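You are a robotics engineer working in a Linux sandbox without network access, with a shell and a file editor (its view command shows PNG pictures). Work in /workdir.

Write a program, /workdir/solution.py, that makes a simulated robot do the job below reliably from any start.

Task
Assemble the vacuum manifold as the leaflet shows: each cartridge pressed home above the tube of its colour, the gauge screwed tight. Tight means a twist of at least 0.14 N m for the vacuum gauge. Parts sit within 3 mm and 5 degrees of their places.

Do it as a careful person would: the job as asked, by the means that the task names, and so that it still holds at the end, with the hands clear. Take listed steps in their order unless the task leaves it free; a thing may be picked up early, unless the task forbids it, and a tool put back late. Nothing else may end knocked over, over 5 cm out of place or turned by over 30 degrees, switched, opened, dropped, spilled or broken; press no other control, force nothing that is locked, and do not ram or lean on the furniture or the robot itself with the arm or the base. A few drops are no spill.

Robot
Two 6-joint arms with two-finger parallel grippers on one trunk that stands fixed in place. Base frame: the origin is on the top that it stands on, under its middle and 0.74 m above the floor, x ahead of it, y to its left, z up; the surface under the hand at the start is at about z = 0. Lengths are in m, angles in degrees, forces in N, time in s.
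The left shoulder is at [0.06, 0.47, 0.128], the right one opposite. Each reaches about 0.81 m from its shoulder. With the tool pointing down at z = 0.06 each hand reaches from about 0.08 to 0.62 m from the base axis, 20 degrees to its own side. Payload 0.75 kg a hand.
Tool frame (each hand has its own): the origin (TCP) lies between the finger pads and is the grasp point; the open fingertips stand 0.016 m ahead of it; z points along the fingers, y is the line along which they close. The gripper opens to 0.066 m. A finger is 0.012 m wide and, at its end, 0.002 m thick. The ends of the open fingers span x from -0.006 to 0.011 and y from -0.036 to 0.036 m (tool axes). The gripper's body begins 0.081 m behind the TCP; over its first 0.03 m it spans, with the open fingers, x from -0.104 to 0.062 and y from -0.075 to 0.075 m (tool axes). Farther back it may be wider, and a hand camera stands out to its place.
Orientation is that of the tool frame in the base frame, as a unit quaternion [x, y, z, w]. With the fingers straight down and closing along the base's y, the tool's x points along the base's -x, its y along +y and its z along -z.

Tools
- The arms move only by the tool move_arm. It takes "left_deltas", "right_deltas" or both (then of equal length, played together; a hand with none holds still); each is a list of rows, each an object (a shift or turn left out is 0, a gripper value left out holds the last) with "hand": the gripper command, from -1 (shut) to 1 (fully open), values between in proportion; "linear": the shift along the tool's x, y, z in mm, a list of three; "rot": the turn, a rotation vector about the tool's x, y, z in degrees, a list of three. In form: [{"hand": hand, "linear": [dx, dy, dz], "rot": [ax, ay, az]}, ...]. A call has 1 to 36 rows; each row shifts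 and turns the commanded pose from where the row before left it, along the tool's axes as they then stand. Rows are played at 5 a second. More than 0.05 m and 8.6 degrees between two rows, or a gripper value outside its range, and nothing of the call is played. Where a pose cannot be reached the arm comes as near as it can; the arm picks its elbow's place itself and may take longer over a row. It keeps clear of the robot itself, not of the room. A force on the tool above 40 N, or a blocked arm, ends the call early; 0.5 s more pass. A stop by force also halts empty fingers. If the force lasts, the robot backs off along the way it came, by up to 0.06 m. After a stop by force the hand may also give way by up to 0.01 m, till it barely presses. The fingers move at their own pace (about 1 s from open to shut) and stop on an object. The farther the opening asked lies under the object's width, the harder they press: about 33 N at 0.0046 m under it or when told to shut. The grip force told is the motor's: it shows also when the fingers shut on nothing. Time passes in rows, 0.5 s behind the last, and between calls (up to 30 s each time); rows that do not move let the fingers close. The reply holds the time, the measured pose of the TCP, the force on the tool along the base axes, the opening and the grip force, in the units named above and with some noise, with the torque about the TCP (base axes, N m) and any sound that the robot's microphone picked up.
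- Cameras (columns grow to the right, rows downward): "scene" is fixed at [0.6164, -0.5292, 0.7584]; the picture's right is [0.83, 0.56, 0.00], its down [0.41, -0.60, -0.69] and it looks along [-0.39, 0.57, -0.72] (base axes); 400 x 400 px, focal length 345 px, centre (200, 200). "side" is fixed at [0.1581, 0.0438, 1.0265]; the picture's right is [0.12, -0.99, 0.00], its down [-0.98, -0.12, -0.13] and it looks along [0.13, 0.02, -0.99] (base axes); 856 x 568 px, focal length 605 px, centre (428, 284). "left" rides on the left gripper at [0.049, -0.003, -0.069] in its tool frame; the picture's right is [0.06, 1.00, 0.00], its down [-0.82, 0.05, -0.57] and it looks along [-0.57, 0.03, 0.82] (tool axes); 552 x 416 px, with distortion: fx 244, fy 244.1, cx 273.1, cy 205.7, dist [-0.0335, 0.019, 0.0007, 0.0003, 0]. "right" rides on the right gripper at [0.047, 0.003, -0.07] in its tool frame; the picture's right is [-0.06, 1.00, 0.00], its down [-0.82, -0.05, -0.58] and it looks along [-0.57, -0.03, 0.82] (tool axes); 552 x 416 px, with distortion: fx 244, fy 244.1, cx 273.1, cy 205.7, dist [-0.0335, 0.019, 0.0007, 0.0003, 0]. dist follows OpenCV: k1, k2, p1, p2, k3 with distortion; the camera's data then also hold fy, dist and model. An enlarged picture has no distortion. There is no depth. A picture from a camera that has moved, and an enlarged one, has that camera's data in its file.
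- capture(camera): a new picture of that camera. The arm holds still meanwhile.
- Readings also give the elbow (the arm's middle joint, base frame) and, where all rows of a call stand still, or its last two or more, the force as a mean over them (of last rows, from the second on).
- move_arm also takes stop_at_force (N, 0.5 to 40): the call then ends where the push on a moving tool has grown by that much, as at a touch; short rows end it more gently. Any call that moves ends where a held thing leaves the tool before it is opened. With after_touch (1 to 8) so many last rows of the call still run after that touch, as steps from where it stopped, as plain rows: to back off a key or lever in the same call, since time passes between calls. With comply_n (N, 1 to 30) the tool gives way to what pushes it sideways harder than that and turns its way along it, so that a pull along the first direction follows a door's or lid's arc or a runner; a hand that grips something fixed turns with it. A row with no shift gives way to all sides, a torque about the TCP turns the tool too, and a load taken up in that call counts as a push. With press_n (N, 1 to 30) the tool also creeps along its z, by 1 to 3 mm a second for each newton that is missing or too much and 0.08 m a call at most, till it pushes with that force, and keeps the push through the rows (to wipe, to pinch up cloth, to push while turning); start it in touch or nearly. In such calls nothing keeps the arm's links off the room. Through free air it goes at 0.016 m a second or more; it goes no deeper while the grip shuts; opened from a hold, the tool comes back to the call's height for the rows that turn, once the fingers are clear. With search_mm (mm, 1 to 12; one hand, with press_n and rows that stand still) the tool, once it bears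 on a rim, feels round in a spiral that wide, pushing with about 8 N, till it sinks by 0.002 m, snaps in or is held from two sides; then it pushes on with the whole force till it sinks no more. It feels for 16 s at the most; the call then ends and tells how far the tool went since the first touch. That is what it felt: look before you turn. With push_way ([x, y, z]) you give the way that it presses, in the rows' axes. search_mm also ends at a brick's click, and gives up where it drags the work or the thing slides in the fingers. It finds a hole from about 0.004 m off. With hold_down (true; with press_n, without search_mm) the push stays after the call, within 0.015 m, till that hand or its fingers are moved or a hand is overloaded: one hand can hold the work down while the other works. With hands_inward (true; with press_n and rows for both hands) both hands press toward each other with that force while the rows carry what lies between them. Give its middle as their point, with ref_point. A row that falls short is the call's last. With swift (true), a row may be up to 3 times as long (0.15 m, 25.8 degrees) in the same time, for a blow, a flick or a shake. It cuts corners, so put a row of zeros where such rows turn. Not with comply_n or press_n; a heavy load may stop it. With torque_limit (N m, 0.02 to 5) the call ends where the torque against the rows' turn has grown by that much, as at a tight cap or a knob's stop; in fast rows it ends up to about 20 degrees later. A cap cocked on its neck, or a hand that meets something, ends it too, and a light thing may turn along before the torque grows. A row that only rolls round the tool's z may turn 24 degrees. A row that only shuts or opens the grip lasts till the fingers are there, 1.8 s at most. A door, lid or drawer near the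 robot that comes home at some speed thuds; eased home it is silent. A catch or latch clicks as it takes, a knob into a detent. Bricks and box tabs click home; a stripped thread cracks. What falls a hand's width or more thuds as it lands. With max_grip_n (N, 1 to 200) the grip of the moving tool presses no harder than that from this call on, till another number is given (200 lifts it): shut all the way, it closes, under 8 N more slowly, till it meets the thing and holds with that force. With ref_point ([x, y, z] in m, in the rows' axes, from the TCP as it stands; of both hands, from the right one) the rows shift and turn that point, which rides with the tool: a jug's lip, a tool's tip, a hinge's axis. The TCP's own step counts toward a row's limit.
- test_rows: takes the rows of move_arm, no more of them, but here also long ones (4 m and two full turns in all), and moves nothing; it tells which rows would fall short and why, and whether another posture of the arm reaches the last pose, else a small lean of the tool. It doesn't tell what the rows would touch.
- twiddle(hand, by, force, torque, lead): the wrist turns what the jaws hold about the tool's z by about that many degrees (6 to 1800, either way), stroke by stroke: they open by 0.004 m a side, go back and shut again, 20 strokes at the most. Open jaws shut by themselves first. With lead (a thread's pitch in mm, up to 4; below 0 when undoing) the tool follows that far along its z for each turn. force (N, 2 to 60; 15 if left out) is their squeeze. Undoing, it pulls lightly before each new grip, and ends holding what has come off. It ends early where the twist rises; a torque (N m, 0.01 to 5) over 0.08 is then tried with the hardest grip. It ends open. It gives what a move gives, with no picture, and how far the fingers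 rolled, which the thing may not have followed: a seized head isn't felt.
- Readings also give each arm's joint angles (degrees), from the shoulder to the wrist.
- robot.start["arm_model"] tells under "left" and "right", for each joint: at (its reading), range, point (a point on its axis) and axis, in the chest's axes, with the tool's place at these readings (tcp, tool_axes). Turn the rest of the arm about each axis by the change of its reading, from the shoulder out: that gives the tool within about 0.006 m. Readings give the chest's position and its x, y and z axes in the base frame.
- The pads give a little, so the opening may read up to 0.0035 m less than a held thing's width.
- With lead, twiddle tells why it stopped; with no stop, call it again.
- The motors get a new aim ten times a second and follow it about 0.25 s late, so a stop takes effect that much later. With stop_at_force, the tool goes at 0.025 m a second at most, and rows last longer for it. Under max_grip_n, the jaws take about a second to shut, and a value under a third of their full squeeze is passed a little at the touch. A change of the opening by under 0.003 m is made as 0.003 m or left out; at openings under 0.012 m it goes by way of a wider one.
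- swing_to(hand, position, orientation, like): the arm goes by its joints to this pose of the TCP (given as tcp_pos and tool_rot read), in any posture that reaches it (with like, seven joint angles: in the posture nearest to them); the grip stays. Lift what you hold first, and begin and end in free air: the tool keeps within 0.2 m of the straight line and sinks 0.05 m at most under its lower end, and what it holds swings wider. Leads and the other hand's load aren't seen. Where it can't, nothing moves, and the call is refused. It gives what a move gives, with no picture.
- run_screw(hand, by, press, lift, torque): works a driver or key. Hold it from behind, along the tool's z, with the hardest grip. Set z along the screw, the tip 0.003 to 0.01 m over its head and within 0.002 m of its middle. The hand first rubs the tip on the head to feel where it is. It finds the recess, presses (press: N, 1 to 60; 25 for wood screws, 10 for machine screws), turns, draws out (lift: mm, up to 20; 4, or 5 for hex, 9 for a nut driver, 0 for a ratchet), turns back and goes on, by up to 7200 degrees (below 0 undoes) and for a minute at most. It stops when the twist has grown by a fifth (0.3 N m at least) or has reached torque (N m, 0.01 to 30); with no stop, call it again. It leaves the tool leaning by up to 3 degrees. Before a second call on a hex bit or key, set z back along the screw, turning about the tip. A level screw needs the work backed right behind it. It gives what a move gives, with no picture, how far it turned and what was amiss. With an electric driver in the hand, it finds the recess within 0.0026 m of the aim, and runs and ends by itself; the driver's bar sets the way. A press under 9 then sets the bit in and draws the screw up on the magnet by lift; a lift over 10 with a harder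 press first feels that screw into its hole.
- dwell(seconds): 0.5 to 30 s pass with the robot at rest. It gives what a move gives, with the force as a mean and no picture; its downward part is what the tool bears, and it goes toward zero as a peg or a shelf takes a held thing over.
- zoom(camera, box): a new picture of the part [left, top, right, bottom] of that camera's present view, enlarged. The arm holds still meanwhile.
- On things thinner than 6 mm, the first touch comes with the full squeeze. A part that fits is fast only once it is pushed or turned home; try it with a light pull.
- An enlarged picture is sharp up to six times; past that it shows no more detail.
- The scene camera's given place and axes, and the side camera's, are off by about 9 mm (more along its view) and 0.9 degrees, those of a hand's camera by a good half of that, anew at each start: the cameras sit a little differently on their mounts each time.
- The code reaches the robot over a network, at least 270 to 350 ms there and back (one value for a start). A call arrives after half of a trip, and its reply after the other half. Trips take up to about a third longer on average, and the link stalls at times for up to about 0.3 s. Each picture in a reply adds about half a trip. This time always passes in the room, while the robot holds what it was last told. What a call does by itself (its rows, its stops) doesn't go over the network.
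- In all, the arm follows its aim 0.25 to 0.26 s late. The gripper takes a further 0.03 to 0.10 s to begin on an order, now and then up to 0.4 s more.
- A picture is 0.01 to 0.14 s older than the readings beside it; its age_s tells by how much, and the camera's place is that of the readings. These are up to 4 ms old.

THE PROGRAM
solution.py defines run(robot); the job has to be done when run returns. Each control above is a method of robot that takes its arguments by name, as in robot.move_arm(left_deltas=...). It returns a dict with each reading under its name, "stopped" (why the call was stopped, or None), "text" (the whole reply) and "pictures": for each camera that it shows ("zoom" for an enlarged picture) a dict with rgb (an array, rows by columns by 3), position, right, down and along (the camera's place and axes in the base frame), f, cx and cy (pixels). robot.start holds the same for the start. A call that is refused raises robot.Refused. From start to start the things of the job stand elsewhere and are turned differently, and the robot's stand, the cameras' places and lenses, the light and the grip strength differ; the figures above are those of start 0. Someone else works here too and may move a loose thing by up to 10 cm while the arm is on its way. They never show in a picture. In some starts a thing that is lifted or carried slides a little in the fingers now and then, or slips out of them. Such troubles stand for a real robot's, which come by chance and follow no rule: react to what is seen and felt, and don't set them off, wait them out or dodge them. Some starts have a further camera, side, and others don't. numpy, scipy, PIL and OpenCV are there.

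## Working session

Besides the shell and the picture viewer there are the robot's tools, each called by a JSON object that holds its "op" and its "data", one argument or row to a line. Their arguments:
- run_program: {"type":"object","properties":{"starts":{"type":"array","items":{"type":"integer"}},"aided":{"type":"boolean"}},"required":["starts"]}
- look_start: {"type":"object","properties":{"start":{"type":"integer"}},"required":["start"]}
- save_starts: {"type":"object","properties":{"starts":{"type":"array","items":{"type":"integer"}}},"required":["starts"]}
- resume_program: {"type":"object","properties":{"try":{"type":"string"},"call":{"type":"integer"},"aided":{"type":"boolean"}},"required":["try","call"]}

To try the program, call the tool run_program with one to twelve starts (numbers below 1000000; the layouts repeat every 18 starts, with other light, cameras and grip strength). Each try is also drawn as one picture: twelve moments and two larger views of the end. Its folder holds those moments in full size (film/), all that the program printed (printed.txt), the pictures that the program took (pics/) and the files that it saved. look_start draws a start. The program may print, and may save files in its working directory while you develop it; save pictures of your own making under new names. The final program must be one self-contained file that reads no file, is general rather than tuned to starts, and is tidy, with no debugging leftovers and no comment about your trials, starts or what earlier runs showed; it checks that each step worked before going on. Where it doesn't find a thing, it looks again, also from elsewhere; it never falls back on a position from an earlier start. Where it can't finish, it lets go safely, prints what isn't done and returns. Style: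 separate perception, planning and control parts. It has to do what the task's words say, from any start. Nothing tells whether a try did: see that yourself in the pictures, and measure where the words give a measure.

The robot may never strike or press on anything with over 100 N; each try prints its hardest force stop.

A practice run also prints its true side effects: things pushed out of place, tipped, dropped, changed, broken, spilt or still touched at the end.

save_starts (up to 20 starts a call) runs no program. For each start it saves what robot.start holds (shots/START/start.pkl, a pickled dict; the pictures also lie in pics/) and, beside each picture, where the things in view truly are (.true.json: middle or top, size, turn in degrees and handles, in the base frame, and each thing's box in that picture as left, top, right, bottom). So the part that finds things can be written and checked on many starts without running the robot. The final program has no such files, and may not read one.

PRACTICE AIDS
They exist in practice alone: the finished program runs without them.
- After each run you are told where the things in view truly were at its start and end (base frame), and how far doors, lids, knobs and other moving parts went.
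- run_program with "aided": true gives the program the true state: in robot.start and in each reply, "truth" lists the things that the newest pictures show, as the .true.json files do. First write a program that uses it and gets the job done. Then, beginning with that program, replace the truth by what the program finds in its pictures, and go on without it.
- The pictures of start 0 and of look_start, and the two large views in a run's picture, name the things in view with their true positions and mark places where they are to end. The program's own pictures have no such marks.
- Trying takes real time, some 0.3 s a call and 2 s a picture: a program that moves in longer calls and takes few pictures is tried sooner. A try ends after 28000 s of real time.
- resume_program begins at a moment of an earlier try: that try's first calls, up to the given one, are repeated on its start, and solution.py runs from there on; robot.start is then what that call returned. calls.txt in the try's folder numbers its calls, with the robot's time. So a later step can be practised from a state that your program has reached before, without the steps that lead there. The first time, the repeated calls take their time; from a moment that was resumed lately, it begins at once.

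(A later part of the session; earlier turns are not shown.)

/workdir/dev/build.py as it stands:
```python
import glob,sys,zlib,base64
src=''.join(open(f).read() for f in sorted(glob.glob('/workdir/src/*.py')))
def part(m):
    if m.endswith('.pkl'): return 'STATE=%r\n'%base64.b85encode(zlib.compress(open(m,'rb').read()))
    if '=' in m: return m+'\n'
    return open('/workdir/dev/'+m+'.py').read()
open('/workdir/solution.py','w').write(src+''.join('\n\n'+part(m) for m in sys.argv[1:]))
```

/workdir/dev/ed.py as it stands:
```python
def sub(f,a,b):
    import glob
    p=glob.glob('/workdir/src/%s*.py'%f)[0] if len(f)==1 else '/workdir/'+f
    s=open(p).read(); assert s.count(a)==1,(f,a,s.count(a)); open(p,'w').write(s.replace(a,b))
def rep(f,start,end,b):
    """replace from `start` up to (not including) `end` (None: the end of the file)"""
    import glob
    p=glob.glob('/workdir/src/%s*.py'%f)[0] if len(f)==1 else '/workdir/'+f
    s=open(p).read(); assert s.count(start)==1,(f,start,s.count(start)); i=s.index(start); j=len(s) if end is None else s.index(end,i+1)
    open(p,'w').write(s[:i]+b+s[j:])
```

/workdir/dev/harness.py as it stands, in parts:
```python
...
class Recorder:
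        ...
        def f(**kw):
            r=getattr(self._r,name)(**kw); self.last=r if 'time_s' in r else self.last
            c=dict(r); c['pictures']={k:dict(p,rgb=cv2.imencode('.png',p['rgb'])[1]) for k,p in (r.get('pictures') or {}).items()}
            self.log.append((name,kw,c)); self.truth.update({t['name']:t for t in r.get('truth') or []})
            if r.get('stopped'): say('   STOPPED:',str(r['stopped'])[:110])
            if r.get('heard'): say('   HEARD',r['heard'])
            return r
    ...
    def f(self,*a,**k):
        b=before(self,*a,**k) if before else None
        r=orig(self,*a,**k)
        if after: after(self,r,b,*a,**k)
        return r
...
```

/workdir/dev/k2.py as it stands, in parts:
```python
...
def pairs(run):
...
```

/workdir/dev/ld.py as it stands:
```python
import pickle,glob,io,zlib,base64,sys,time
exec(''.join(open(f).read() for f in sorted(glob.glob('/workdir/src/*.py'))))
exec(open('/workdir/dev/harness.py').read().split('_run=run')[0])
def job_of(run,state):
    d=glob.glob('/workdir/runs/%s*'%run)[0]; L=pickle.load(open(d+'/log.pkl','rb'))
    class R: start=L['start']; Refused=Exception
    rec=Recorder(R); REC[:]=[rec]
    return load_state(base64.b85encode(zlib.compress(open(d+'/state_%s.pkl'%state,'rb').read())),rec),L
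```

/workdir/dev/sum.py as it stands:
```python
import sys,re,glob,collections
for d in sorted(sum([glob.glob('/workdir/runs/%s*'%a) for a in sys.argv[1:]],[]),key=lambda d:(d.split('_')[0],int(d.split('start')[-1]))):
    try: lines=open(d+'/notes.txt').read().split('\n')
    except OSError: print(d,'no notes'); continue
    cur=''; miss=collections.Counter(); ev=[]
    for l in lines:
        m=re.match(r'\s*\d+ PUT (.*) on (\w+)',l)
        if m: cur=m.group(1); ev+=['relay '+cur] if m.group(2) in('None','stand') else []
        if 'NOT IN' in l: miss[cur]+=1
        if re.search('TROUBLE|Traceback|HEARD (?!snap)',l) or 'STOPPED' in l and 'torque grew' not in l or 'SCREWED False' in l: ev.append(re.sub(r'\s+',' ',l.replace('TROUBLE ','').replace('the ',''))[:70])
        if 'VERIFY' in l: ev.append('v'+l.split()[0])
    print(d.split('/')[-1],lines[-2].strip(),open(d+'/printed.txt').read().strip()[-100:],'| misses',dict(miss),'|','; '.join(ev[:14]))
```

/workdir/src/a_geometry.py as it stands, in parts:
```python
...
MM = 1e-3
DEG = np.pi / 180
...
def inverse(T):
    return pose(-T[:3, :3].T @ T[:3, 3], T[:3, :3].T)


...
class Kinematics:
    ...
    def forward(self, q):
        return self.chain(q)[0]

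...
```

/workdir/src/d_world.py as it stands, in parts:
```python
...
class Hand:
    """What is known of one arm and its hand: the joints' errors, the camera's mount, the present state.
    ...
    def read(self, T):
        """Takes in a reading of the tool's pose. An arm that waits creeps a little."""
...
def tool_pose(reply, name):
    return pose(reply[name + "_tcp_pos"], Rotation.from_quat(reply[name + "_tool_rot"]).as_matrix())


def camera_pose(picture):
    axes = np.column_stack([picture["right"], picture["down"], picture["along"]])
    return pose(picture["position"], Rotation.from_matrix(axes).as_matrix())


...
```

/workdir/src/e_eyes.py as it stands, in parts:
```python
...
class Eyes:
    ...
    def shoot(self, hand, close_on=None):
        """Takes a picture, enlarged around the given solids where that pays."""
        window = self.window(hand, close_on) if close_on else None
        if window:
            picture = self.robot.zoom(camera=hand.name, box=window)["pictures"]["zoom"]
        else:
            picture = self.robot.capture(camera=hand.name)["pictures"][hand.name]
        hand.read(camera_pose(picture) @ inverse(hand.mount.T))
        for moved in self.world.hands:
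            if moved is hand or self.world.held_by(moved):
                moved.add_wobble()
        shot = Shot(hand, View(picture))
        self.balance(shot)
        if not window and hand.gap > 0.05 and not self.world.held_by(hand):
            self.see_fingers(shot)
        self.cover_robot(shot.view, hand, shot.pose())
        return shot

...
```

```bash
cd /workdir; export OMP_NUM_THREADS=1; cat > dev/k4.py <<'E'
exec(open('/workdir/dev/k2.py').read().split("if __name__")[0])
for run in sorted(glob.glob('/workdir/runs/043*')):
    P,L=pairs(run)
    for k,p in P.items():
        A=np.vstack([np.hstack([T[:3,:3],np.eye(3)]) for T,C,i in p]); b=np.concatenate([C[:3,3]-T[:3,3] for T,C,i in p])
        x=np.linalg.lstsq(A,b,rcond=None)[0]
        h=Hand(k,L['start']); K=h.kinematics
        R=[r for n,kw,r in L['log'] if n=='move_arm' and k+'_deltas' in kw]
        F=[K.forward(np.array(r[k+'_joint angles'])[K.JOINTS]*DEG) for r in R]; Ts=[tool_pose(r,k) for r in R]
        A=np.vstack([np.hstack([T[:3,:3],np.eye(3)]) for T in Ts]); b=np.concatenate([f[:3,3]-T[:3,3] for f,T in zip(F,Ts)])
        y=np.linalg.lstsq(A,b,rcond=None)[0]
        print(run[-7:],k[0],'d cam',x[3:]/MM,'| FK-TCP tool',y[:3]/MM,'base',y[3:]/MM,'res',(b-A@y).reshape(-1,3).std(0)/MM,'shoulder',K.shoulder/MM,'%.1f %.1f %.1f'%(K.upper/MM,K.fore/MM,K.hand/MM))
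E
python3 dev/k4.py
```

```text
start84 l d cam [-0.67 -0.8   0.29] | FK-TCP tool [0.06 0.   0.11] base [-0.06  0.13  0.07] res [0.21 0.22 0.3 ] shoulder [ 59.9 470.1 128. ] 305.9 300.0 199.8
start84 r d cam [-0.45  0.37 -1.02] | FK-TCP tool [ 0.06 -0.05 -0.11] base [-0.14  0.15 -0.06] res [0.24 0.23 0.3 ] shoulder [  59.9 -469.9  128. ] 305.9 300.0 199.7
start85 l d cam [-0.99 -0.37  0.42] | FK-TCP tool [ 0.11  0.01 -0.01] base [-0.01 -0.01 -0.18] res [0.27 0.22 0.26] shoulder [ 60.  470.1 127.8] 305.9 300.0 199.7
start85 r d cam [-0.24  0.54 -1.08] | FK-TCP tool [ 0.08 -0.02 -0.09] base [-0.02  0.16 -0.24] res [0.23 0.22 0.26] shoulder [  60.  -469.9  127.8] 305.9 300.0 199.7
start86 l d cam [1.65 0.54 0.55] | FK-TCP tool [ 0.05 -0.02  0.15] base [-0.07 -0.08  0.02] res [0.26 0.23 0.34] shoulder [ 59.9 469.9 128. ] 305.9 300.0 199.8
start86 r d cam [ 0.37 -0.74 -1.61] | FK-TCP tool [ 0.1  -0.03  0.07] base [-0.09 -0.01  0.04] res [0.27 0.23 0.31] shoulder [  59.9 -470.1  128. ] 305.9 300.0 199.8
start87 l d cam [-1.26 -0.18  0.31] | FK-TCP tool [0.03 0.04 0.01] base [-0.14 -0.08 -0.1 ] res [0.24 0.22 0.3 ] shoulder [ 59.9 469.9 127.9] 305.8 300.0 199.7
start87 r d cam [-0.13  0.6  -1.11] | FK-TCP tool [ 0.05 -0.01 -0.09] base [-0.09 -0.04 -0.16] res [0.23 0.2  0.3 ] shoulder [  59.9 -470.1  127.9] 305.9 300.1 199.7
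start88 l d cam [-0.76  1.06  0.39] | FK-TCP tool [ 0.12 -0.02 -0.01] base [-0.06 -0.07  0.2 ] res [0.3  0.18 0.33] shoulder [ 59.9 470.  128.2] 305.9 300.1 199.7
start88 r d cam [ 0.48  0.4  -1.21] | FK-TCP tool [0.04 0.   0.07] base [-0.07  0.05  0.19] res [0.26 0.22 0.26] shoulder [  59.9 -470.   128.2] 305.9 300.1 199.8
start89 l d cam [ 0.1  -1.69  0.51] | FK-TCP tool [ 0.05 -0.02  0.01] base [ 0.    0.03 -0.11] res [0.24 0.2  0.29] shoulder [ 60.  470.1 127.9] 305.8 300.1 199.7
start89 r d cam [-0.81 -0.08 -1.51] | FK-TCP tool [ 0.1  -0.03  0.07] base [-0.02  0.12 -0.08] res [0.28 0.21 0.29] shoulder [  60.  -469.9  127.9] 305.9 300.0 199.8
start90 l d cam [1.   0.48 0.41] | FK-TCP tool [ 0.15 -0.01  0.07] base [0.02 0.02 0.04] res [0.23 0.22 0.28] shoulder [ 60.  470.  127.9] 305.9 300.0 199.7
start90 r d cam [ 0.26 -0.42 -1.02] | FK-TCP tool [ 0.13 -0.   -0.02] base [-0.    0.07 -0.09] res [0.24 0.21 0.31] shoulder [  60.  -470.   127.9] 305.9 300.0 199.7
start91 l d cam [-1.56 -0.23  0.47] | FK-TCP tool [ 0.11  0.01 -0.13] base [-0.1  -0.02 -0.23] res [0.28 0.19 0.29] shoulder [ 59.9 470.  127.9] 305.8 300.0 199.7
start91 r d cam [-0.21  0.74 -1.36] | FK-TCP tool [0.07 0.03 0.03] base [-0.09 -0.04 -0.06] res [0.24 0.22 0.25] shoulder [  59.9 -470.   127.9] 305.9 300.0 199.7
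start92 l d cam [ 0.97 -1.16  0.28] | FK-TCP tool [ 0.11  0.04 -0.06] base [-0.16 -0.15 -0.11] res [0.24 0.19 0.25] shoulder [ 59.8 469.9 127.9] 305.9 300.0 199.7
start92 r d cam [-0.57 -0.49 -1.35] | FK-TCP tool [ 0.11  0.01 -0.12] base [-0.16 -0.06 -0.14] res [0.31 0.2  0.3 ] shoulder [  59.8 -470.1  127.9] 305.9 300.0 199.7
start93 l d cam [ 0.39 -1.53  0.39] | FK-TCP tool [ 0.05 -0.01  0.07] base [ 0.08 -0.05  0.06] res [0.25 0.2  0.26] shoulder [ 60.1 470.  128. ] 305.9 300.0 199.8
start93 r d cam [-0.7  -0.21 -1.48] | FK-TCP tool [ 0.1   0.02 -0.03] base [ 0.11  0.01 -0.06] res [0.26 0.18 0.25] shoulder [  60.1 -470.   128. ] 305.9 300.0 199.7
start94 l d cam [0.96 1.16 0.44] | FK-TCP tool [ 0.04 -0.   -0.04] base [0.1  0.24 0.01] res [0.21 0.2  0.28] shoulder [ 60.1 470.2 128. ] 305.9 300.0 199.7
start94 r d cam [ 0.6  -0.38 -1.44] | FK-TCP tool [ 0.07 -0.01  0.12] base [0.12 0.15 0.02] res [0.23 0.19 0.29] shoulder [  60.1 -469.8  128. ] 305.8 300.0 199.8
start95 l d cam [0.02 1.25 0.4 ] | FK-TCP tool [ 0.07 -0.01 -0.08] base [ 0.15 -0.14 -0.14] res [0.23 0.24 0.28] shoulder [ 60.1 469.9 127.9] 305.9 300.0 199.7
start95 r d cam [ 0.68  0.16 -1.25] | FK-TCP tool [ 0.19  0.02 -0.04] base [ 0.17 -0.14 -0.05] res [0.3  0.23 0.35] shoulder [  60.1 -470.1  127.9] 305.9 300.0 199.7
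```

```bash
cd /workdir; export OMP_NUM_THREADS=1; python3 - <<'E'
exec(open('dev/ed.py').read())
sub('e',"        hand.read(camera_pose(picture) @ inverse(hand.mount.T))\n","")
E
python3 dev/lint.py; awk '$1>=35 && $1<=80' runs/043_start90/notes.txt | grep -v " see \| MISS " | cut -c1-130 | head -50; grep -v " see \| MISS " runs/043_start90/notes.txt | awk '/PUT lid/,/PLACED lid/' | grep "foot\|IN" | cut -c1-110
```

```text
once: ['__add__']
attrs never read: []
unused in extend {'parent'}
unused in approach {'blind'}
 35 STATE survey
 35 TAKE left rack t=67 lean -10 open 52 cost 0.0
 42   slide 36: off [ 1.5 -1.4  0.8] 0.3° F [ 1.1 -0.8  3.2]
 44   slide 3: off [ 1.2 -0.5  0.8] 0.2° F [ 8.6 -4.9  1.5]
 45   slide 21: off [-0.1 -0.9  0.4] 0.4° F [ 0.  -1.1  4.5]
 46   grip 0 -> 29.1 33.2
 47   slide 35: off [-0.5  0.6 -5.3] 0.8° F [ 2.2 -1.2 -6.6]
 48   choose rack 1 slid [ 0.5 -1.5  0.1] [-3.4 -0.2 -0.1] 
 48 PUT rack on tank t=104 h 0 open 44 cost 0.0
 51   choose rack 0 slid [ 0.1 -0.1 -0.1] [-0.  -0.1  0. ] 
 53   slide 12: off [ 0.3  0.3 -2.7] 0.3° F [ 13.  -17.6   4.4]
 54   foot [ 0.5  0.8 96.1] tilt [-0.  -0.3] doubt 0.57 
 54   WATCH
 59   foot [ 0.6  1.3 97.4] tilt [ 0.1 -0.2] doubt 0.53 
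 60   slide 1: off [0.5 1.  3.4] 0.3° F [-5.7  6.2 -3. ]
 61   slide 19: off [ 1.2 -0.7  2.2] 0.1° F [ 11.3 -12.    3.6]
 63   foot [ 1.6 -0.6 83.2] tilt [-0.1 -0.1] doubt 0.62 
 63   IN 83.2 + 0.2
 64   slide 27: off [ 0.9 -0.1 -1. ] 0.2° F [ 11.4 -13.7   2.1]
 65   slide 27: off [-0.1 -0.3 22.9] 2.2° F [-0.7 -1.  18. ]
 66   slide 52: off [ 0.1 -1.  -1. ] 0.5° F [-4.1  4.  -1.6]
 66 TROUBLE the rack is held up on its way down
 66 PUT rack on None t=134 h 0 open 44 cost 0.1
 72   choose rack 0 slid [ 1.5 -0.7 -0.8] [ 2.  -1.2  0.3] 
 74   slide 7: off [-0.1  0.2 -0.3] 0.6° F [-3.7  4.  -3.6]
 75   slide 28: off [ 2.1 -0.2  0.6] 0.5° F [ 1.5 -0.8  5.4]
 76   slide 2: off [ 0.5  0.8 -1. ] 0.3° F [ 1.7 -2.5  2.2]
 77   slide 0: off [-0.2  0.3 -0.2] 0.0° F [-0.2 -0.2  4.1]
 78   grip 44 -> 44.2 0.1
 79   slide 60: off [ 0.1  1.  -0.8] 0.3° F [-0.6 -0.8 -4.8]
 80 PLACED rack [ 3.3  3.3 -0.2] tilt [-0.8 -0.7] 
 80 TAKE left rack t=161 lean -10 open 52 cost 0.1
243   foot [ 0.5 -1.4 13.1] tilt [ 0.2 -0. ] doubt 0.81 
248   foot [ 3.4 -0.3  6. ] tilt [-0.8 -0.3] doubt 0.81 
248   NOT IN 6.0 + 0.9
253   foot [ 1.1 -1.5 12.4] tilt [-0.   0.1] doubt 0.81 
258   foot [ 2.8 -1.4  7.1] tilt [-0.3 -0.1] doubt 0.79 
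258   NOT IN 7.1 + 0.3
263   foot [ 2.  -1.7  9.6] tilt [ 0.2 -0.1] doubt 0.79 
268   foot [ 1.8 -0.9 10.5] tilt [-0.2 -0.2] doubt 0.65 
275   foot [ 2.5 -0.8  6.8] tilt [-0.8 -0.4] doubt 0.70 
275   NOT IN 6.8 + 1.0
280   foot [ 2.  -0.5 14.6] tilt [-0.1 -0.1] doubt 0.74 
285   foot [ 1.3 -1.   6.9] tilt [-0.3 -0.4] doubt 0.75 
285   NOT IN 6.9 + 0.7
290   foot [ 0.6 -1.2 13.1] tilt [ 0.2 -0.2] doubt 0.77 
295   foot [ 1.2 -0.7 14. ] tilt [ 0.8 -0.1] doubt 0.71 
302   foot [ 2.4 -1.3  6.5] tilt [ 0.  -0.3] doubt 1.08 
302   NOT IN 6.5 + 0.5
307   foot [ 2.8 -0.5 11.3] tilt [ 0.4 -0.1] doubt 0.73 
313   foot [-0.6 -0.3  0.3] tilt [ 0.1 -0.4] doubt 0.77 
313   IN 0.3 + 0.7
318   foot [ 0.3 -0.9 -0.1] tilt [-0.8 -0.3] doubt 0.78 
```

```bash
cd /workdir; awk '$1>=296 && $1<=309' runs/043_start91/notes.txt | grep -v " see \| MISS " | cut -c1-130;  awk '$1>=296 && $1<=312' runs/043_start92/notes.txt | grep -v " see \| MISS " | cut -c1-130; sed -n 1,95p src/f_planning.py
```

```text
301   slide 37: off [ 0.4 -0.6 -1.5] 0.1° F [2.1 2.6 2.5]
303   slide 21: off [ 0.7  0.4 -0.1] 0.2° F [-0.5 -1.5  2.6]
304   grip 0 -> 14.3 33.4
305   slide 35: off [-0.2 -0.1 -0.9] 0.5° F [ 5.6  7.  -2.8]
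306   choose yellow cartridge 0 slid [ 1.2 -0.1  0.4] [-0.1 -0.   0. ] 
306 PUT yellow cartridge on lid t=634 h 0 open 24 cost 0.5
307   slide 36: off [ 0.1 -0.4  1.2] 0.1° F [2.2 4.7 2.2]
307 TROUBLE there is no free way for the right arm
307 PUT yellow cartridge on None t=639 h 0 open 29 cost 0.0
301   slide 38: off [ 1.3 -1.9  1.3] 0.5° F [ 0.8 -1.4  2.9]
303   slide 6: off [-0.2 -1.6  1.8] 0.4° F [  1.7 -10.4  -0.9]
304   slide 21: off [ 0.1  0.8 -1.5] 0.4° F [-0.2  2.2  2.2]
305   grip 0 -> 14.0 32.9
306   slide 35: off [-0.1  1.2 -4. ] 0.6° F [-0.5 -0.3 -6.2]
307   choose red cartridge False  
308   choose red cartridge 1 slid [-6.4  0.8 -2.5] [1.1 7.6 0.3] 
308 TROUBLE the red cartridge cannot be put in its place as it is held
308 PUT red cartridge on None t=628 h 0 open 29 cost 0.0
312   choose red cartridge 0 slid [0.4 0.2 0.2] [ 0.  -0.9 -0. ] 


# =============================================================================
# Planning, part 1: postures, clearance and routes
# =============================================================================

AROUND_POLE = rod(0, 0, 45, (250, 1000), ANY) + box((-400, 0), 22, (0, 1000), ANY)


def shortfall(value, good, poor):
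    """A cost that is 0 while a value is good and 1 where it has become poor."""
    return max(0.0, (good - value) / (good - poor)) ** 2


def posture_for(hand, T):
    """The joint angles for a tool pose and how awkward they are; (None, inf) if out of reach."""
    q = hand.kinematics.solve(T)
    if q is None:
        return None, np.inf
    reading = q - hand.errors.value[:6]
    room, elbow, wrist = hand.kinematics.room(reading) / DEG, reading[2] / DEG, reading[4] / DEG
    if room < 3 or elbow < 26 or wrist < 12:
        return None, np.inf
    return q, (shortfall(room, 18, 5) + shortfall(elbow, 50, 30) + shortfall(wrist, 32, 15)
               + 0.4 * (q[3] / (90 * DEG)) ** 2 + 0.15 * (q[5] / np.pi) ** 2)


def parked(hand):
    side = np.sign(hand.kinematics.shoulder[1])
    return hand.kinematics.solve(tool_down(hand.kinematics.shoulder + (0.22, 0.07 * side, 0.16), np.pi))


def sphere_gap(a, b):
    return (cdist(a[:, :3], b[:, :3]) - a[:, 3:] - b[:, 3]).min()


class Room:
    """The space that one arm has: among obstacles, with what it carries, and beside the other arm
    in any of the given postures (parked, if none are given)."""

    def __init__(self, world, hand, obstacles, load=None, beside=()):
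        self.hand, self.obstacles = hand, obstacles[obstacles.halves[:, 2] > 0.1 * MM] + AROUND_POLE
        self.load = np.zeros((0, 4)) if load is None else spheres(load.surface(), 0)
        other = world.other(hand)
        balls = np.vstack([other.spheres(q) for q in beside or [parked(other)]])
        self.other = np.vstack([balls[balls[:, 3] > 0], balls[balls[:, 3] == 0][::7]])
        self.bounds = np.column_stack([self.obstacles.frames[:, :3, 3], np.linalg.norm(self.obstacles.halves, axis=1)])

    def clearance(self, q, gap):
        T, _, joints = self.hand.kinematics.chain(q)
        links = arm_spheres(joints)
        body = placed_spheres(T, np.vstack([self.load, hand_spheres(round(gap, 3))]))
        large = np.vstack([links[4:], body[body[:, 3] > 0]])
        least = min(sphere_gap(np.vstack([large, body[::6]]), self.other) - 0.01,
                    sphere_gap(body, links[:1]) - 0.016, sphere_gap(body[::3], links[1:6]),
                    sphere_gap(body[-3:], links[7:11]) + 0.04)
        for balls in (large, body[body[:, 3] == 0]):
            near = (cdist(self.bounds[:, :3], balls[:, :3]) - balls[:, 3]).min(1) - self.bounds[:, 3] < 0.04
            if near.any():
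                least = min(least, (self.obstacles[near].distances(balls[:, :3]) - balls[:, 3]).min())
        return min(least, 0.04)

    def routes(self, start, goal, gap):
        """Smooth paths of joint angles that keep well clear of everything."""
        ends = [min(self.clearance(q, gap) - 1.5 * MM, 0.02) for q in (start, goal)]
        paths = (bezier([start, *bend, goal], 48) for bend in self.bends(start, goal, gap))
        return (path for path in paths if self.is_free(path, gap, ends))

    def bends(self, start, goal, gap):
        """Control points for a route: plain arcs first, then random ones that lead away from what is near."""
        rng, raised = np.random.default_rng(0), np.array([0, -1, -0.3, 0, 0.6, 0]) * DEG
        for height, shares in itertools.product((0, 8, 16, 28, 45), ((0.3, 0.7), (0, 1), (0, 0, 1, 1))):
            yield [start + (goal - start) * share + raised * height for share in shares]
        away = [unit([self.clearance(q + nudge, gap) - self.clearance(q, gap) for nudge in np.eye(6) * DEG])
                for q in (start, goal)]
        for size in np.linspace(0.3, 1.2, 600):
            yield [start + (goal - start) * share + size * (
                raised * rng.uniform(0, 50) + (away[share > 0.5] * rng.uniform(0, 40) + rng.normal(0, noise, 6)) * DEG)
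                for share, noise in ((0, 4), (0.3, 22), (0.7, 22), (1, 4))]

    def is_free(self, path, gap, ends):
        readings = path - self.hand.errors.value[:6]
        slack = np.column_stack([list(map(self.hand.kinematics.room, readings)), readings[:, [2, 4]]])
        if (slack < np.minimum(np.array([2.5, 20, 8]) * DEG, slack[[0, -1]].min(0) - 0.1 * DEG)).any():
            return False
        travel = np.r_[0, np.cumsum(np.linalg.norm(np.diff(path, axis=0) * [0.5, 0.5, 0.4, 0.15, 0.2, 0.08], axis=1))]
        needed = np.minimum(0.02, np.minimum(ends[0] + 0.1 * travel, ends[1] + 0.1 * (travel[-1] - travel)))
        order = sorted(range(1, len(path) - 1), key=lambda i: -(i & -i))
        return all(self.clearance(path[i], gap) >= needed[i] for i in order)


def hidden_share(eye, points, solids, balls):
    """The share of the points that solids or spheres hide from an eye."""
    rays, centres = points - eye, balls[:, :3] - eye
    shares = np.clip(centres @ rays.T / (rays * rays).sum(1), 0, 1)
```

```bash
cd /workdir; python3 dev/build.py harness
```

```text
(no output)
```

{"op": "run_program", "data": {
  "starts": [96,97,98,99,100,101,102,103,104,105,106,107]
}}

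```text
start 96: the program ran to its end; ended at 752 s after 371 calls; force stops 0; side effects: none; picture: runs/044_start96/film.png
truly, at the start (base frame, m): manifold tank middle [0.319, -0.054, 0.053], turned 135.0 degrees; collection rack middle [0.371, 0.304, 0.042], turned 42.0 degrees; manifold lid middle [0.182, 0.116, 0.016], turned -180.0 degrees; red collection tube middle [0.295, -0.291, 0.042], turned -91.0 degrees; yellow collection tube middle [0.294, -0.341, 0.042], turned -91.0 degrees; blue collection tube middle [0.297, -0.241, 0.042], turned -91.0 degrees; vacuum gauge middle [0.323, -0.396, 0.04], turned -91.0 degrees; red cartridge middle [0.218, -0.346, 0.009], turned 109.0 degrees; yellow cartridge middle [0.161, -0.332, 0.009], turned 106.0 degrees; blue cartridge middle [0.086, -0.15, 0.009], turned -36.0 degrees; cartridge stand middle [0.325, -0.321, 0.016], turned -91.0 degrees
truly, at the end (base frame, m): manifold tank middle [0.319, -0.054, 0.053], turned 135.0 degrees; collection rack middle [0.327, -0.059, 0.056], turned 135.0 degrees; manifold lid middle [0.327, -0.06, 0.116], turned 135.0 degrees; red collection tube middle [0.375, -0.107, 0.057], turned -86.0 degrees; yellow collection tube middle [0.35, -0.084, 0.057], turned -65.0 degrees; blue collection tube middle [0.327, -0.058, 0.057], turned -95.0 degrees; vacuum gauge middle [0.278, -0.011, 0.14], turned -45.0 degrees; red cartridge middle [0.375, -0.108, 0.157], turned -45.0 degrees; yellow cartridge middle [0.351, -0.084, 0.157], turned -145.0 degrees; blue cartridge middle [0.327, -0.061, 0.157], turned -176.0 degrees; cartridge stand middle [0.323, -0.322, 0.016], turned -91.0 degrees
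The manifold is assembled.

start 97: the program ran to its end; ended at 788 s after 408 calls; force stops 0; side effects: none; picture: runs/044_start97/film.png
truly, at the start (base frame, m): manifold tank middle [0.281, 0.079, 0.053], turned 1.0 degrees; collection rack middle [0.381, 0.356, 0.042], turned -76.0 degrees; manifold lid middle [0.102, 0.291, 0.016], turned -145.0 degrees; red collection tube middle [0.187, -0.213, 0.042], turned -88.0 degrees; yellow collection tube middle [0.188, -0.263, 0.042], turned -88.0 degrees; blue collection tube middle [0.185, -0.163, 0.042], turned -88.0 degrees; vacuum gauge middle [0.22, -0.317, 0.04], turned -88.0 degrees; red cartridge middle [0.347, -0.121, 0.009], turned 149.0 degrees; yellow cartridge middle [0.125, -0.028, 0.009], turned 68.0 degrees; blue cartridge middle [0.419, -0.184, 0.009], turned -86.0 degrees; cartridge stand middle [0.217, -0.242, 0.016], turned -88.0 degrees; leaflet middle [0.607, 0.03, 0.133], turned -84.0 degrees
truly, at the end (base frame, m): manifold tank middle [0.281, 0.08, 0.053], turned 2.0 degrees; collection rack middle [0.27, 0.08, 0.056], turned 2.0 degrees; manifold lid middle [0.27, 0.08, 0.116], turned 2.0 degrees; red collection tube middle [0.202, 0.077, 0.057], turned -58.0 degrees; yellow collection tube middle [0.236, 0.079, 0.057], turned -58.0 degrees; blue collection tube middle [0.27, 0.08, 0.057], turned -69.0 degrees; vacuum gauge middle [0.34, 0.082, 0.14], turned -47.0 degrees; red cartridge middle [0.202, 0.078, 0.157], turned -49.0 degrees; yellow cartridge middle [0.236, 0.079, 0.157], turned -49.0 degrees; blue cartridge middle [0.27, 0.08, 0.157], turned -48.0 degrees; cartridge stand middle [0.217, -0.242, 0.016], turned -88.0 degrees; glassware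 stand middle [0.165, -0.83, 0.017], turned -90.0 degrees
The manifold is assembled.

start 98: the program ran to its end; ended at 909 s after 462 calls; force stops 0; side effects: none; picture: runs/044_start98/film.png
truly, at the start (base frame, m): manifold tank middle [0.328, 0.063, 0.053], turned 94.0 degrees; collection rack middle [0.448, 0.372, 0.042], turned -101.0 degrees; manifold lid middle [0.076, 0.207, 0.016], turned -120.0 degrees; red collection tube middle [0.223, -0.18, 0.042], turned -94.0 degrees; yellow collection tube middle [0.22, -0.23, 0.042], turned -94.0 degrees; blue collection tube middle [0.226, -0.13, 0.042], turned -94.0 degrees; vacuum gauge middle [0.246, -0.287, 0.04], turned -94.0 degrees; red cartridge middle [0.444, 0.075, 0.009], turned 96.0 degrees; yellow cartridge middle [0.449, -0.258, 0.009], turned -170.0 degrees; blue cartridge middle [0.384, -0.156, 0.009], turned -50.0 degrees; cartridge stand middle [0.251, -0.212, 0.016], turned -94.0 degrees; leaflet middle [0.602, 0.009, 0.133], turned -90.0 degrees
truly, at the end (base frame, m): manifold tank middle [0.328, 0.063, 0.053], turned 94.0 degrees; collection rack middle [0.329, 0.054, 0.056], turned 94.0 degrees; manifold lid middle [0.329, 0.053, 0.116], turned 94.0 degrees; red collection tube middle [0.333, -0.014, 0.057], turned -146.0 degrees; yellow collection tube middle [0.331, 0.021, 0.057], turned -147.0 degrees; blue collection tube middle [0.329, 0.053, 0.057], turned -13.0 degrees; vacuum gauge middle [0.324, 0.122, 0.14], turned 84.0 degrees; red cartridge middle [0.333, -0.016, 0.157], turned -98.0 degrees; yellow cartridge middle [0.331, 0.019, 0.157], turned 96.0 degrees; blue cartridge middle [0.329, 0.053, 0.157], turned 172.0 degrees; glassware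 stand middle [0.165, -0.83, 0.017], turned -90.0 degrees; cartridge stand middle [0.25, -0.213, 0.016], turned -94.0 degrees
The manifold is assembled.

start 99: the program ran to its end; ended at 768 s after 389 calls; force stops 0; side effects: none; picture: runs/044_start99/film.png
truly, at the start (base frame, m): manifold tank middle [0.299, 0.038, 0.053], turned 0.0 degrees; collection rack middle [0.443, 0.198, 0.042], turned -92.0 degrees; manifold lid middle [0.173, 0.249, 0.016], turned -78.0 degrees; red collection tube middle [0.23, -0.237, 0.042], turned -101.0 degrees; yellow collection tube middle [0.221, -0.286, 0.042], turned -101.0 degrees; blue collection tube middle [0.24, -0.188, 0.042], turned -101.0 degrees; vacuum gauge middle [0.239, -0.346, 0.04], turned -101.0 degrees; red cartridge middle [0.227, -0.087, 0.009], turned -94.0 degrees; yellow cartridge middle [0.356, -0.073, 0.009], turned 129.0 degrees; blue cartridge middle [0.383, -0.165, 0.009], turned 5.0 degrees; cartridge stand middle [0.254, -0.273, 0.016], turned -101.0 degrees; leaflet middle [0.605, -0.01, 0.133], turned -90.0 degrees
truly, at the end (base frame, m): manifold tank middle [0.299, 0.039, 0.053], turned 0.0 degrees; collection rack middle [0.29, 0.039, 0.056], turned 0.0 degrees; manifold lid middle [0.288, 0.038, 0.116], turned 0.0 degrees; red collection tube middle [0.221, 0.039, 0.057], turned -74.0 degrees; yellow collection tube middle [0.256, 0.038, 0.057], turned -60.0 degrees; blue collection tube middle [0.289, 0.038, 0.057], turned -74.0 degrees; vacuum gauge middle [0.358, 0.038, 0.14], turned -91.0 degrees; red cartridge middle [0.22, 0.038, 0.157], turned -88.0 degrees; yellow cartridge middle [0.254, 0.038, 0.157], turned -29.0 degrees; blue cartridge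 middle [0.288, 0.038, 0.157], turned -41.0 degrees; cartridge stand middle [0.253, -0.273, 0.016], turned -102.0 degrees; top plate middle [0.275, 0.865, 0.014], turned -84.0 degrees
The manifold is assembled.

start 100: the program ran to its end; ended at 727 s after 350 calls; force stops 0; side effects: none; picture: runs/044_start100/film.png
truly, at the start (base frame, m): manifold tank middle [0.252, -0.09, 0.053], turned 21.0 degrees; collection rack middle [0.299, 0.115, 0.042], turned 35.0 degrees; manifold lid middle [0.115, 0.126, 0.016], turned 80.0 degrees; red collection tube middle [0.215, -0.275, 0.042], turned -90.0 degrees; yellow collection tube middle [0.215, -0.325, 0.042], turned -90.0 degrees; blue collection tube middle [0.215, -0.225, 0.042], turned -90.0 degrees; vacuum gauge middle [0.245, -0.38, 0.04], turned -90.0 degrees; red cartridge middle [0.082, -0.228, 0.009], turned -165.0 degrees; yellow cartridge middle [0.381, -0.379, 0.009], turned -69.0 degrees; blue cartridge middle [0.363, -0.261, 0.009], turned 49.0 degrees; cartridge stand middle [0.245, -0.305, 0.016], turned -90.0 degrees
truly, at the end (base frame, m): manifold tank middle [0.252, -0.09, 0.053], turned 21.0 degrees; collection rack middle [0.242, -0.092, 0.056], turned 21.0 degrees; manifold lid middle [0.241, -0.094, 0.116], turned 21.0 degrees; red collection tube middle [0.18, -0.117, 0.057], turned -29.0 degrees; yellow collection tube middle [0.211, -0.104, 0.057], turned -10.0 degrees; blue collection tube middle [0.243, -0.091, 0.057], turned -39.0 degrees; vacuum gauge middle [0.307, -0.07, 0.14], turned -58.0 degrees; red cartridge middle [0.178, -0.118, 0.157], turned 158.0 degrees; yellow cartridge middle [0.208, -0.106, 0.157], turned -17.0 degrees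; blue cartridge middle [0.241, -0.094, 0.157], turned -46.0 degrees; cartridge stand middle [0.244, -0.305, 0.016], turned -90.0 degrees
The manifold is assembled.

start 101: the program ran to its end; ended at 702 s after 362 calls; force stops 0; side effects: none; picture: runs/044_start101/film.png
truly, at the start (base frame, m): manifold tank middle [0.293, -0.083, 0.053], turned -23.0 degrees; collection rack middle [0.404, 0.167, 0.042], turned -79.0 degrees; manifold lid middle [0.228, 0.077, 0.016], turned -12.0 degrees; red collection tube middle [0.305, -0.269, 0.042], turned -93.0 degrees; yellow collection tube middle [0.303, -0.319, 0.042], turned -93.0 degrees; blue collection tube middle [0.308, -0.219, 0.042], turned -93.0 degrees; vacuum gauge middle [0.331, -0.375, 0.04], turned -93.0 degrees; red cartridge middle [0.26, -0.51, 0.009], turned -75.0 degrees; yellow cartridge middle [0.113, -0.156, 0.009], turned 111.0 degrees; blue cartridge middle [0.217, -0.331, 0.009], turned -39.0 degrees; cartridge stand middle [0.334, -0.3, 0.016], turned -93.0 degrees; leaflet middle [0.582, -0.143, 0.133], turned -86.0 degrees
truly, at the end (base frame, m): manifold tank middle [0.293, -0.084, 0.053], turned -24.0 degrees; collection rack middle [0.283, -0.078, 0.056], turned -24.0 degrees; manifold lid middle [0.282, -0.079, 0.116], turned -24.0 degrees; red collection tube middle [0.221, -0.051, 0.057], turned -64.0 degrees; yellow collection tube middle [0.251, -0.063, 0.057], turned -53.0 degrees; blue collection tube middle [0.283, -0.078, 0.057], turned -73.0 degrees; vacuum gauge middle [0.346, -0.107, 0.14], turned -54.0 degrees; red cartridge middle [0.22, -0.051, 0.157], turned -141.0 degrees; yellow cartridge middle [0.251, -0.065, 0.157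], turned -55.0 degrees; blue cartridge middle [0.282, -0.078, 0.157], turned -37.0 degrees; cartridge stand middle [0.332, -0.301, 0.016], turned -93.0 degrees; top plate middle [0.275, 0.815, 0.014], turned -84.0 degrees
The manifold is assembled.

start 102: the program ran to its end; ended at 837 s after 407 calls; force stops 0; side effects: none; picture: runs/044_start102/film.png
truly, at the start (base frame, m): manifold tank middle [0.326, -0.07, 0.053], turned -78.0 degrees; collection rack middle [0.466, 0.041, 0.042], turned 102.0 degrees; manifold lid middle [0.241, 0.242, 0.016], turned 158.0 degrees; red collection tube middle [0.393, -0.332, 0.042], turned -77.0 degrees; yellow collection tube middle [0.404, -0.381, 0.042], turned -77.0 degrees; blue collection tube middle [0.381, -0.283, 0.042], turned -77.0 degrees; vacuum gauge middle [0.446, -0.428, 0.04], turned -77.0 degrees; red cartridge middle [0.49, -0.116, 0.008], turned -115.0 degrees; yellow cartridge middle [0.176, -0.09, 0.009], turned 145.0 degrees; blue cartridge middle [0.209, -0.202, 0.009], turned -122.0 degrees; cartridge stand middle [0.429, -0.355, 0.016], turned -77.0 degrees; leaflet middle [0.654, -0.022, 0.133], turned -89.0 degrees
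truly, at the end (base frame, m): manifold tank middle [0.326, -0.07, 0.053], turned -78.0 degrees; collection rack middle [0.324, -0.061, 0.056], turned -78.0 degrees; manifold lid middle [0.323, -0.06, 0.116], turned -78.0 degrees; red collection tube middle [0.311, 0.005, 0.057], turned -90.0 degrees; yellow collection tube middle [0.316, -0.027, 0.057], turned -78.0 degrees; blue collection tube middle [0.324, -0.06, 0.057], turned -98.0 degrees; vacuum gauge middle [0.337, -0.129, 0.14], turned -27.0 degrees; red cartridge middle [0.31, 0.006, 0.157], turned 178.0 degrees; yellow cartridge middle [0.316, -0.027, 0.157], turned -55.0 degrees; blue cartridge middle [0.323, -0.06, 0.157], turned -175.0 degrees; cartridge stand middle [0.428, -0.355, 0.016], turned -77.0 degrees; top plate middle [0.325, 0.765, 0.014], turned -84.0 degrees; green chloride ball middle [0.315, 0.862, 0.034], turned -90.0 degrees; purple sodium ball middle [0.375, 0.862, 0.034], turned -90.0 degrees
The manifold is assembled.

start 103: the program ran to its end; ended at 844 s after 408 calls; force stops 0; side effects: none; picture: runs/044_start103/film.png
truly, at the start (base frame, m): manifold tank middle [0.198, -0.003, 0.053], turned -165.0 degrees; collection rack middle [0.424, 0.349, 0.042], turned -44.0 degrees; manifold lid middle [0.103, 0.231, 0.016], turned -96.0 degrees; red collection tube middle [0.26, -0.19, 0.042], turned -94.0 degrees; yellow collection tube middle [0.256, -0.24, 0.042], turned -94.0 degrees; blue collection tube middle [0.263, -0.14, 0.042], turned -94.0 degrees; vacuum gauge middle [0.283, -0.296, 0.04], turned -94.0 degrees; red cartridge middle [0.397, -0.158, 0.009], turned -51.0 degrees; yellow cartridge middle [0.248, 0.166, 0.009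], turned -97.0 degrees; blue cartridge middle [0.137, -0.157, 0.009], turned -20.0 degrees; cartridge stand middle [0.288, -0.222, 0.016], turned -94.0 degrees; leaflet middle [0.558, 0.016, 0.133], turned -88.0 degrees
truly, at the end (base frame, m): manifold tank middle [0.198, -0.003, 0.053], turned -165.0 degrees; collection rack middle [0.209, -0.002, 0.056], turned -165.0 degrees; manifold lid middle [0.209, 0.0, 0.116], turned -165.0 degrees; red collection tube middle [0.275, 0.016, 0.057], turned -44.0 degrees; yellow collection tube middle [0.242, 0.007, 0.057], turned -43.0 degrees; blue collection tube middle [0.209, -0.002, 0.057], turned -56.0 degrees; vacuum gauge middle [0.141, -0.018, 0.14], turned -45.0 degrees; red cartridge middle [0.275, 0.018, 0.157], turned -25.0 degrees; yellow cartridge middle [0.242, 0.009, 0.157], turned 159.0 degrees; blue cartridge middle [0.209, 0.0, 0.157], turned -97.0 degrees; cartridge stand middle [0.284, -0.224, 0.016], turned -94.0 degrees; glassware stand middle [0.165, -0.83, 0.017], turned -90.0 degrees
The manifold is assembled.

start 104: the program ran to its end; ended at 845 s after 423 calls; force stops 0; side effects: none; picture: runs/044_start104/film.png
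truly, at the start (base frame, m): manifold tank middle [0.354, -0.006, 0.053], turned 13.0 degrees; collection rack middle [0.417, 0.225, 0.042], turned 71.0 degrees; manifold lid middle [0.047, 0.261, 0.016], turned 118.0 degrees; red collection tube middle [0.181, -0.218, 0.042], turned -76.0 degrees; yellow collection tube middle [0.193, -0.266, 0.042], turned -76.0 degrees; blue collection tube middle [0.169, -0.169, 0.042], turned -76.0 degrees; vacuum gauge middle [0.235, -0.313, 0.04], turned -76.0 degrees; red cartridge middle [0.349, -0.139, 0.009], turned -80.0 degrees; yellow cartridge middle [0.308, 0.195, 0.009], turned -18.0 degrees; blue cartridge middle [0.365, -0.307, 0.009], turned -95.0 degrees; cartridge stand middle [0.217, -0.24, 0.016], turned -76.0 degrees; leaflet middle [0.615, 0.065, 0.133], turned -94.0 degrees
truly, at the end (base frame, m): manifold tank middle [0.354, -0.005, 0.053], turned 13.0 degrees; collection rack middle [0.343, -0.007, 0.056], turned 13.0 degrees; manifold lid middle [0.343, -0.008, 0.116], turned 13.0 degrees; red collection tube middle [0.277, -0.022, 0.057], turned -37.0 degrees; yellow collection tube middle [0.31, -0.014, 0.057], turned -28.0 degrees; blue collection tube middle [0.342, -0.008, 0.057], turned -56.0 degrees; vacuum gauge middle [0.411, 0.007, 0.14], turned -61.0 degrees; red cartridge middle [0.277, -0.024, 0.157], turned -50.0 degrees; yellow cartridge middle [0.31, -0.016, 0.157], turned 42.0 degrees; blue cartridge middle [0.343, -0.009, 0.157], turned -36.0 degrees; cartridge stand middle [0.216, -0.241, 0.016], turned -77.0 degrees; glassware stand middle [0.165, -0.83, 0.017], turned -90.0 degrees
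The manifold is assembled.

start 105: the program ran to its end; ended at 828 s after 413 calls; force stops 0; side effects: none; picture: runs/044_start105/film.png
truly, at the start (base frame, m): manifold tank middle [0.376, 0.143, 0.053], turned -124.0 degrees; collection rack middle [0.299, 0.437, 0.042], turned -54.0 degrees; manifold lid middle [0.152, 0.218, 0.016], turned -109.0 degrees; red collection tube middle [0.225, -0.203, 0.042], turned -97.0 degrees; yellow collection tube middle [0.219, -0.253, 0.042], turned -97.0 degrees; blue collection tube middle [0.232, -0.154, 0.042], turned -97.0 degrees; vacuum gauge middle [0.242, -0.311, 0.04], turned -97.0 degrees; red cartridge middle [0.314, -0.081, 0.009], turned -21.0 degrees; yellow cartridge middle [0.215, -0.092, 0.009], turned -120.0 degrees; blue cartridge middle [0.275, -0.025, 0.008], turned -83.0 degrees; cartridge stand middle [0.251, -0.237, 0.016], turned -97.0 degrees; leaflet middle [0.628, 0.014, 0.133], turned -92.0 degrees
truly, at the end (base frame, m): manifold tank middle [0.375, 0.143, 0.053], turned -124.0 degrees; collection rack middle [0.382, 0.153, 0.056], turned -124.0 degrees; manifold lid middle [0.382, 0.151, 0.116], turned -124.0 degrees; red collection tube middle [0.421, 0.209, 0.057], turned 40.0 degrees; yellow collection tube middle [0.402, 0.182, 0.057], turned 40.0 degrees; blue collection tube middle [0.383, 0.154, 0.057], turned -52.0 degrees; vacuum gauge middle [0.343, 0.093, 0.14], turned -44.0 degrees; red cartridge middle [0.42, 0.207, 0.157], turned 155.0 degrees; yellow cartridge middle [0.401, 0.179, 0.157], turned 46.0 degrees; blue cartridge middle [0.382, 0.151, 0.157], turned -174.0 degrees; cartridge stand middle [0.251, -0.237, 0.016], turned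 -98.0 degrees; glassware stand middle [0.165, -0.83, 0.017], turned -90.0 degrees
The manifold is assembled.

start 106: the program ran to its end; ended at 727 s after 363 calls; force stops 0; side effects: none; picture: runs/044_start106/film.png
truly, at the start (base frame, m): manifold tank middle [0.207, -0.017, 0.053], turned -154.0 degrees; collection rack middle [0.348, 0.168, 0.042], turned 7.0 degrees; manifold lid middle [0.177, 0.219, 0.016], turned 75.0 degrees; red collection tube middle [0.245, -0.309, 0.042], turned -83.0 degrees; yellow collection tube middle [0.251, -0.359, 0.042], turned -83.0 degrees; blue collection tube middle [0.238, -0.26, 0.042], turned -83.0 degrees; vacuum gauge middle [0.287, -0.41, 0.04], turned -83.0 degrees; red cartridge middle [0.302, -0.144, 0.009], turned -99.0 degrees; yellow cartridge middle [0.177, -0.158, 0.009], turned 24.0 degrees; blue cartridge middle [0.392, -0.076, 0.009], turned 161.0 degrees; cartridge stand middle [0.278, -0.335, 0.016], turned -83.0 degrees; leaflet middle [0.61, -0.13, 0.133], turned -83.0 degrees; top plate middle [0.275, 0.815, 0.014], turned -84.0 degrees
truly, at the end (base frame, m): manifold tank middle [0.207, -0.017, 0.053], turned -154.0 degrees; collection rack middle [0.217, -0.011, 0.056], turned -154.0 degrees; manifold lid middle [0.217, -0.013, 0.116], turned -155.0 degrees; red collection tube middle [0.278, 0.018, 0.057], turned -14.0 degrees; yellow collection tube middle [0.247, 0.004, 0.057], turned 6.0 degrees; blue collection tube middle [0.217, -0.012, 0.057], turned -16.0 degrees; vacuum gauge middle [0.154, -0.043, 0.14], turned -22.0 degrees; red cartridge middle [0.278, 0.016, 0.157], turned -177.0 degrees; yellow cartridge middle [0.247, 0.001, 0.157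], turned -75.0 degrees; blue cartridge middle [0.217, -0.013, 0.157], turned -154.0 degrees; cartridge stand middle [0.275, -0.336, 0.016], turned -83.0 degrees
The manifold is assembled.

start 107: the program ran to its end; ended at 1032 s after 501 calls; force stops 0; side effects: none; picture: runs/044_start107/film.png
truly, at the start (base frame, m): manifold tank middle [0.284, 0.045, 0.053], turned -88.0 degrees; collection rack middle [0.154, 0.231, 0.042], turned 6.0 degrees; manifold lid middle [0.144, 0.061, 0.016], turned 89.0 degrees; red collection tube middle [0.267, -0.211, 0.042], turned -89.0 degrees; yellow collection tube middle [0.268, -0.261, 0.042], turned -89.0 degrees; blue collection tube middle [0.266, -0.161, 0.042], turned -89.0 degrees; vacuum gauge middle [0.298, -0.316, 0.04], turned -89.0 degrees; red cartridge middle [0.148, -0.15, 0.009], turned -130.0 degrees; yellow cartridge middle [0.429, 0.054, 0.009], turned -2.0 degrees; blue cartridge middle [0.416, 0.169, 0.009], turned 69.0 degrees; cartridge stand middle [0.297, -0.241, 0.016], turned -89.0 degrees; leaflet middle [0.587, 0.184, 0.133], turned -88.0 degrees
truly, at the end (base frame, m): manifold tank middle [0.284, 0.045, 0.053], turned -88.0 degrees; collection rack middle [0.285, 0.058, 0.056], turned -88.0 degrees; manifold lid middle [0.284, 0.055, 0.116], turned -89.0 degrees; red collection tube middle [0.284, 0.125, 0.057], turned 107.0 degrees; yellow collection tube middle [0.283, 0.092, 0.057], turned -16.0 degrees; blue collection tube middle [0.285, 0.058, 0.057], turned -44.0 degrees; vacuum gauge middle [0.285, -0.015, 0.14], turned 124.0 degrees; red cartridge middle [0.282, 0.123, 0.157], turned -79.0 degrees; yellow cartridge middle [0.283, 0.089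, 0.157], turned -70.0 degrees; blue cartridge middle [0.284, 0.055, 0.157], turned -132.0 degrees; glassware stand middle [0.165, -0.83, 0.017], turned -90.0 degrees; cartridge stand middle [0.297, -0.241, 0.016], turned -89.0 degrees
The manifold is assembled.
```

```bash
cd /workdir; python3 dev/sum.py 044 2>&1 | cut -c1-300; for r in 039 043 044; do echo $r $(cat runs/${r}_*/notes.txt | grep -c "NOT IN") $(cat runs/${r}_*/notes.txt | grep -c "  IN "); done
```

```text
044_start96 371 END t=752 The manifold is assembled. | misses {} | v264
044_start97 408 END t=788 The manifold is assembled. | misses {} | v182
044_start98 462 END t=909 The manifold is assembled. | misses {} | v374; 383 yellow cartridge is not where it was; v387
044_start99 389 END t=768 The manifold is assembled. | misses {} | v195
044_start100 350 END t=727 The manifold is assembled. | misses {} | 
044_start101 362 END t=702 The manifold is assembled. | misses {} | 
044_start102 407 END t=837 The manifold is assembled. | misses {} | relay rack
044_start103 408 END t=844 The manifold is assembled. | misses {} | v286; v359
044_start104 423 END t=844 The manifold is assembled. | misses {} | v193; v306; 315 red cartridge is not where it was; v319
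044_start105 413 END t=828 The manifold is assembled. | misses {'yellow cartridge': 1} | v331
044_start106 363 END t=727 The manifold is assembled. | misses {} | 
044_start107 501 END t=1032 The manifold is assembled. | misses {'red tube': 2} | 128 red tube is held up on its way down; relay red tube; 453 there is no free way for left arm; relay blue cartridge
039 4 103
043 23 110
044 3 111
```

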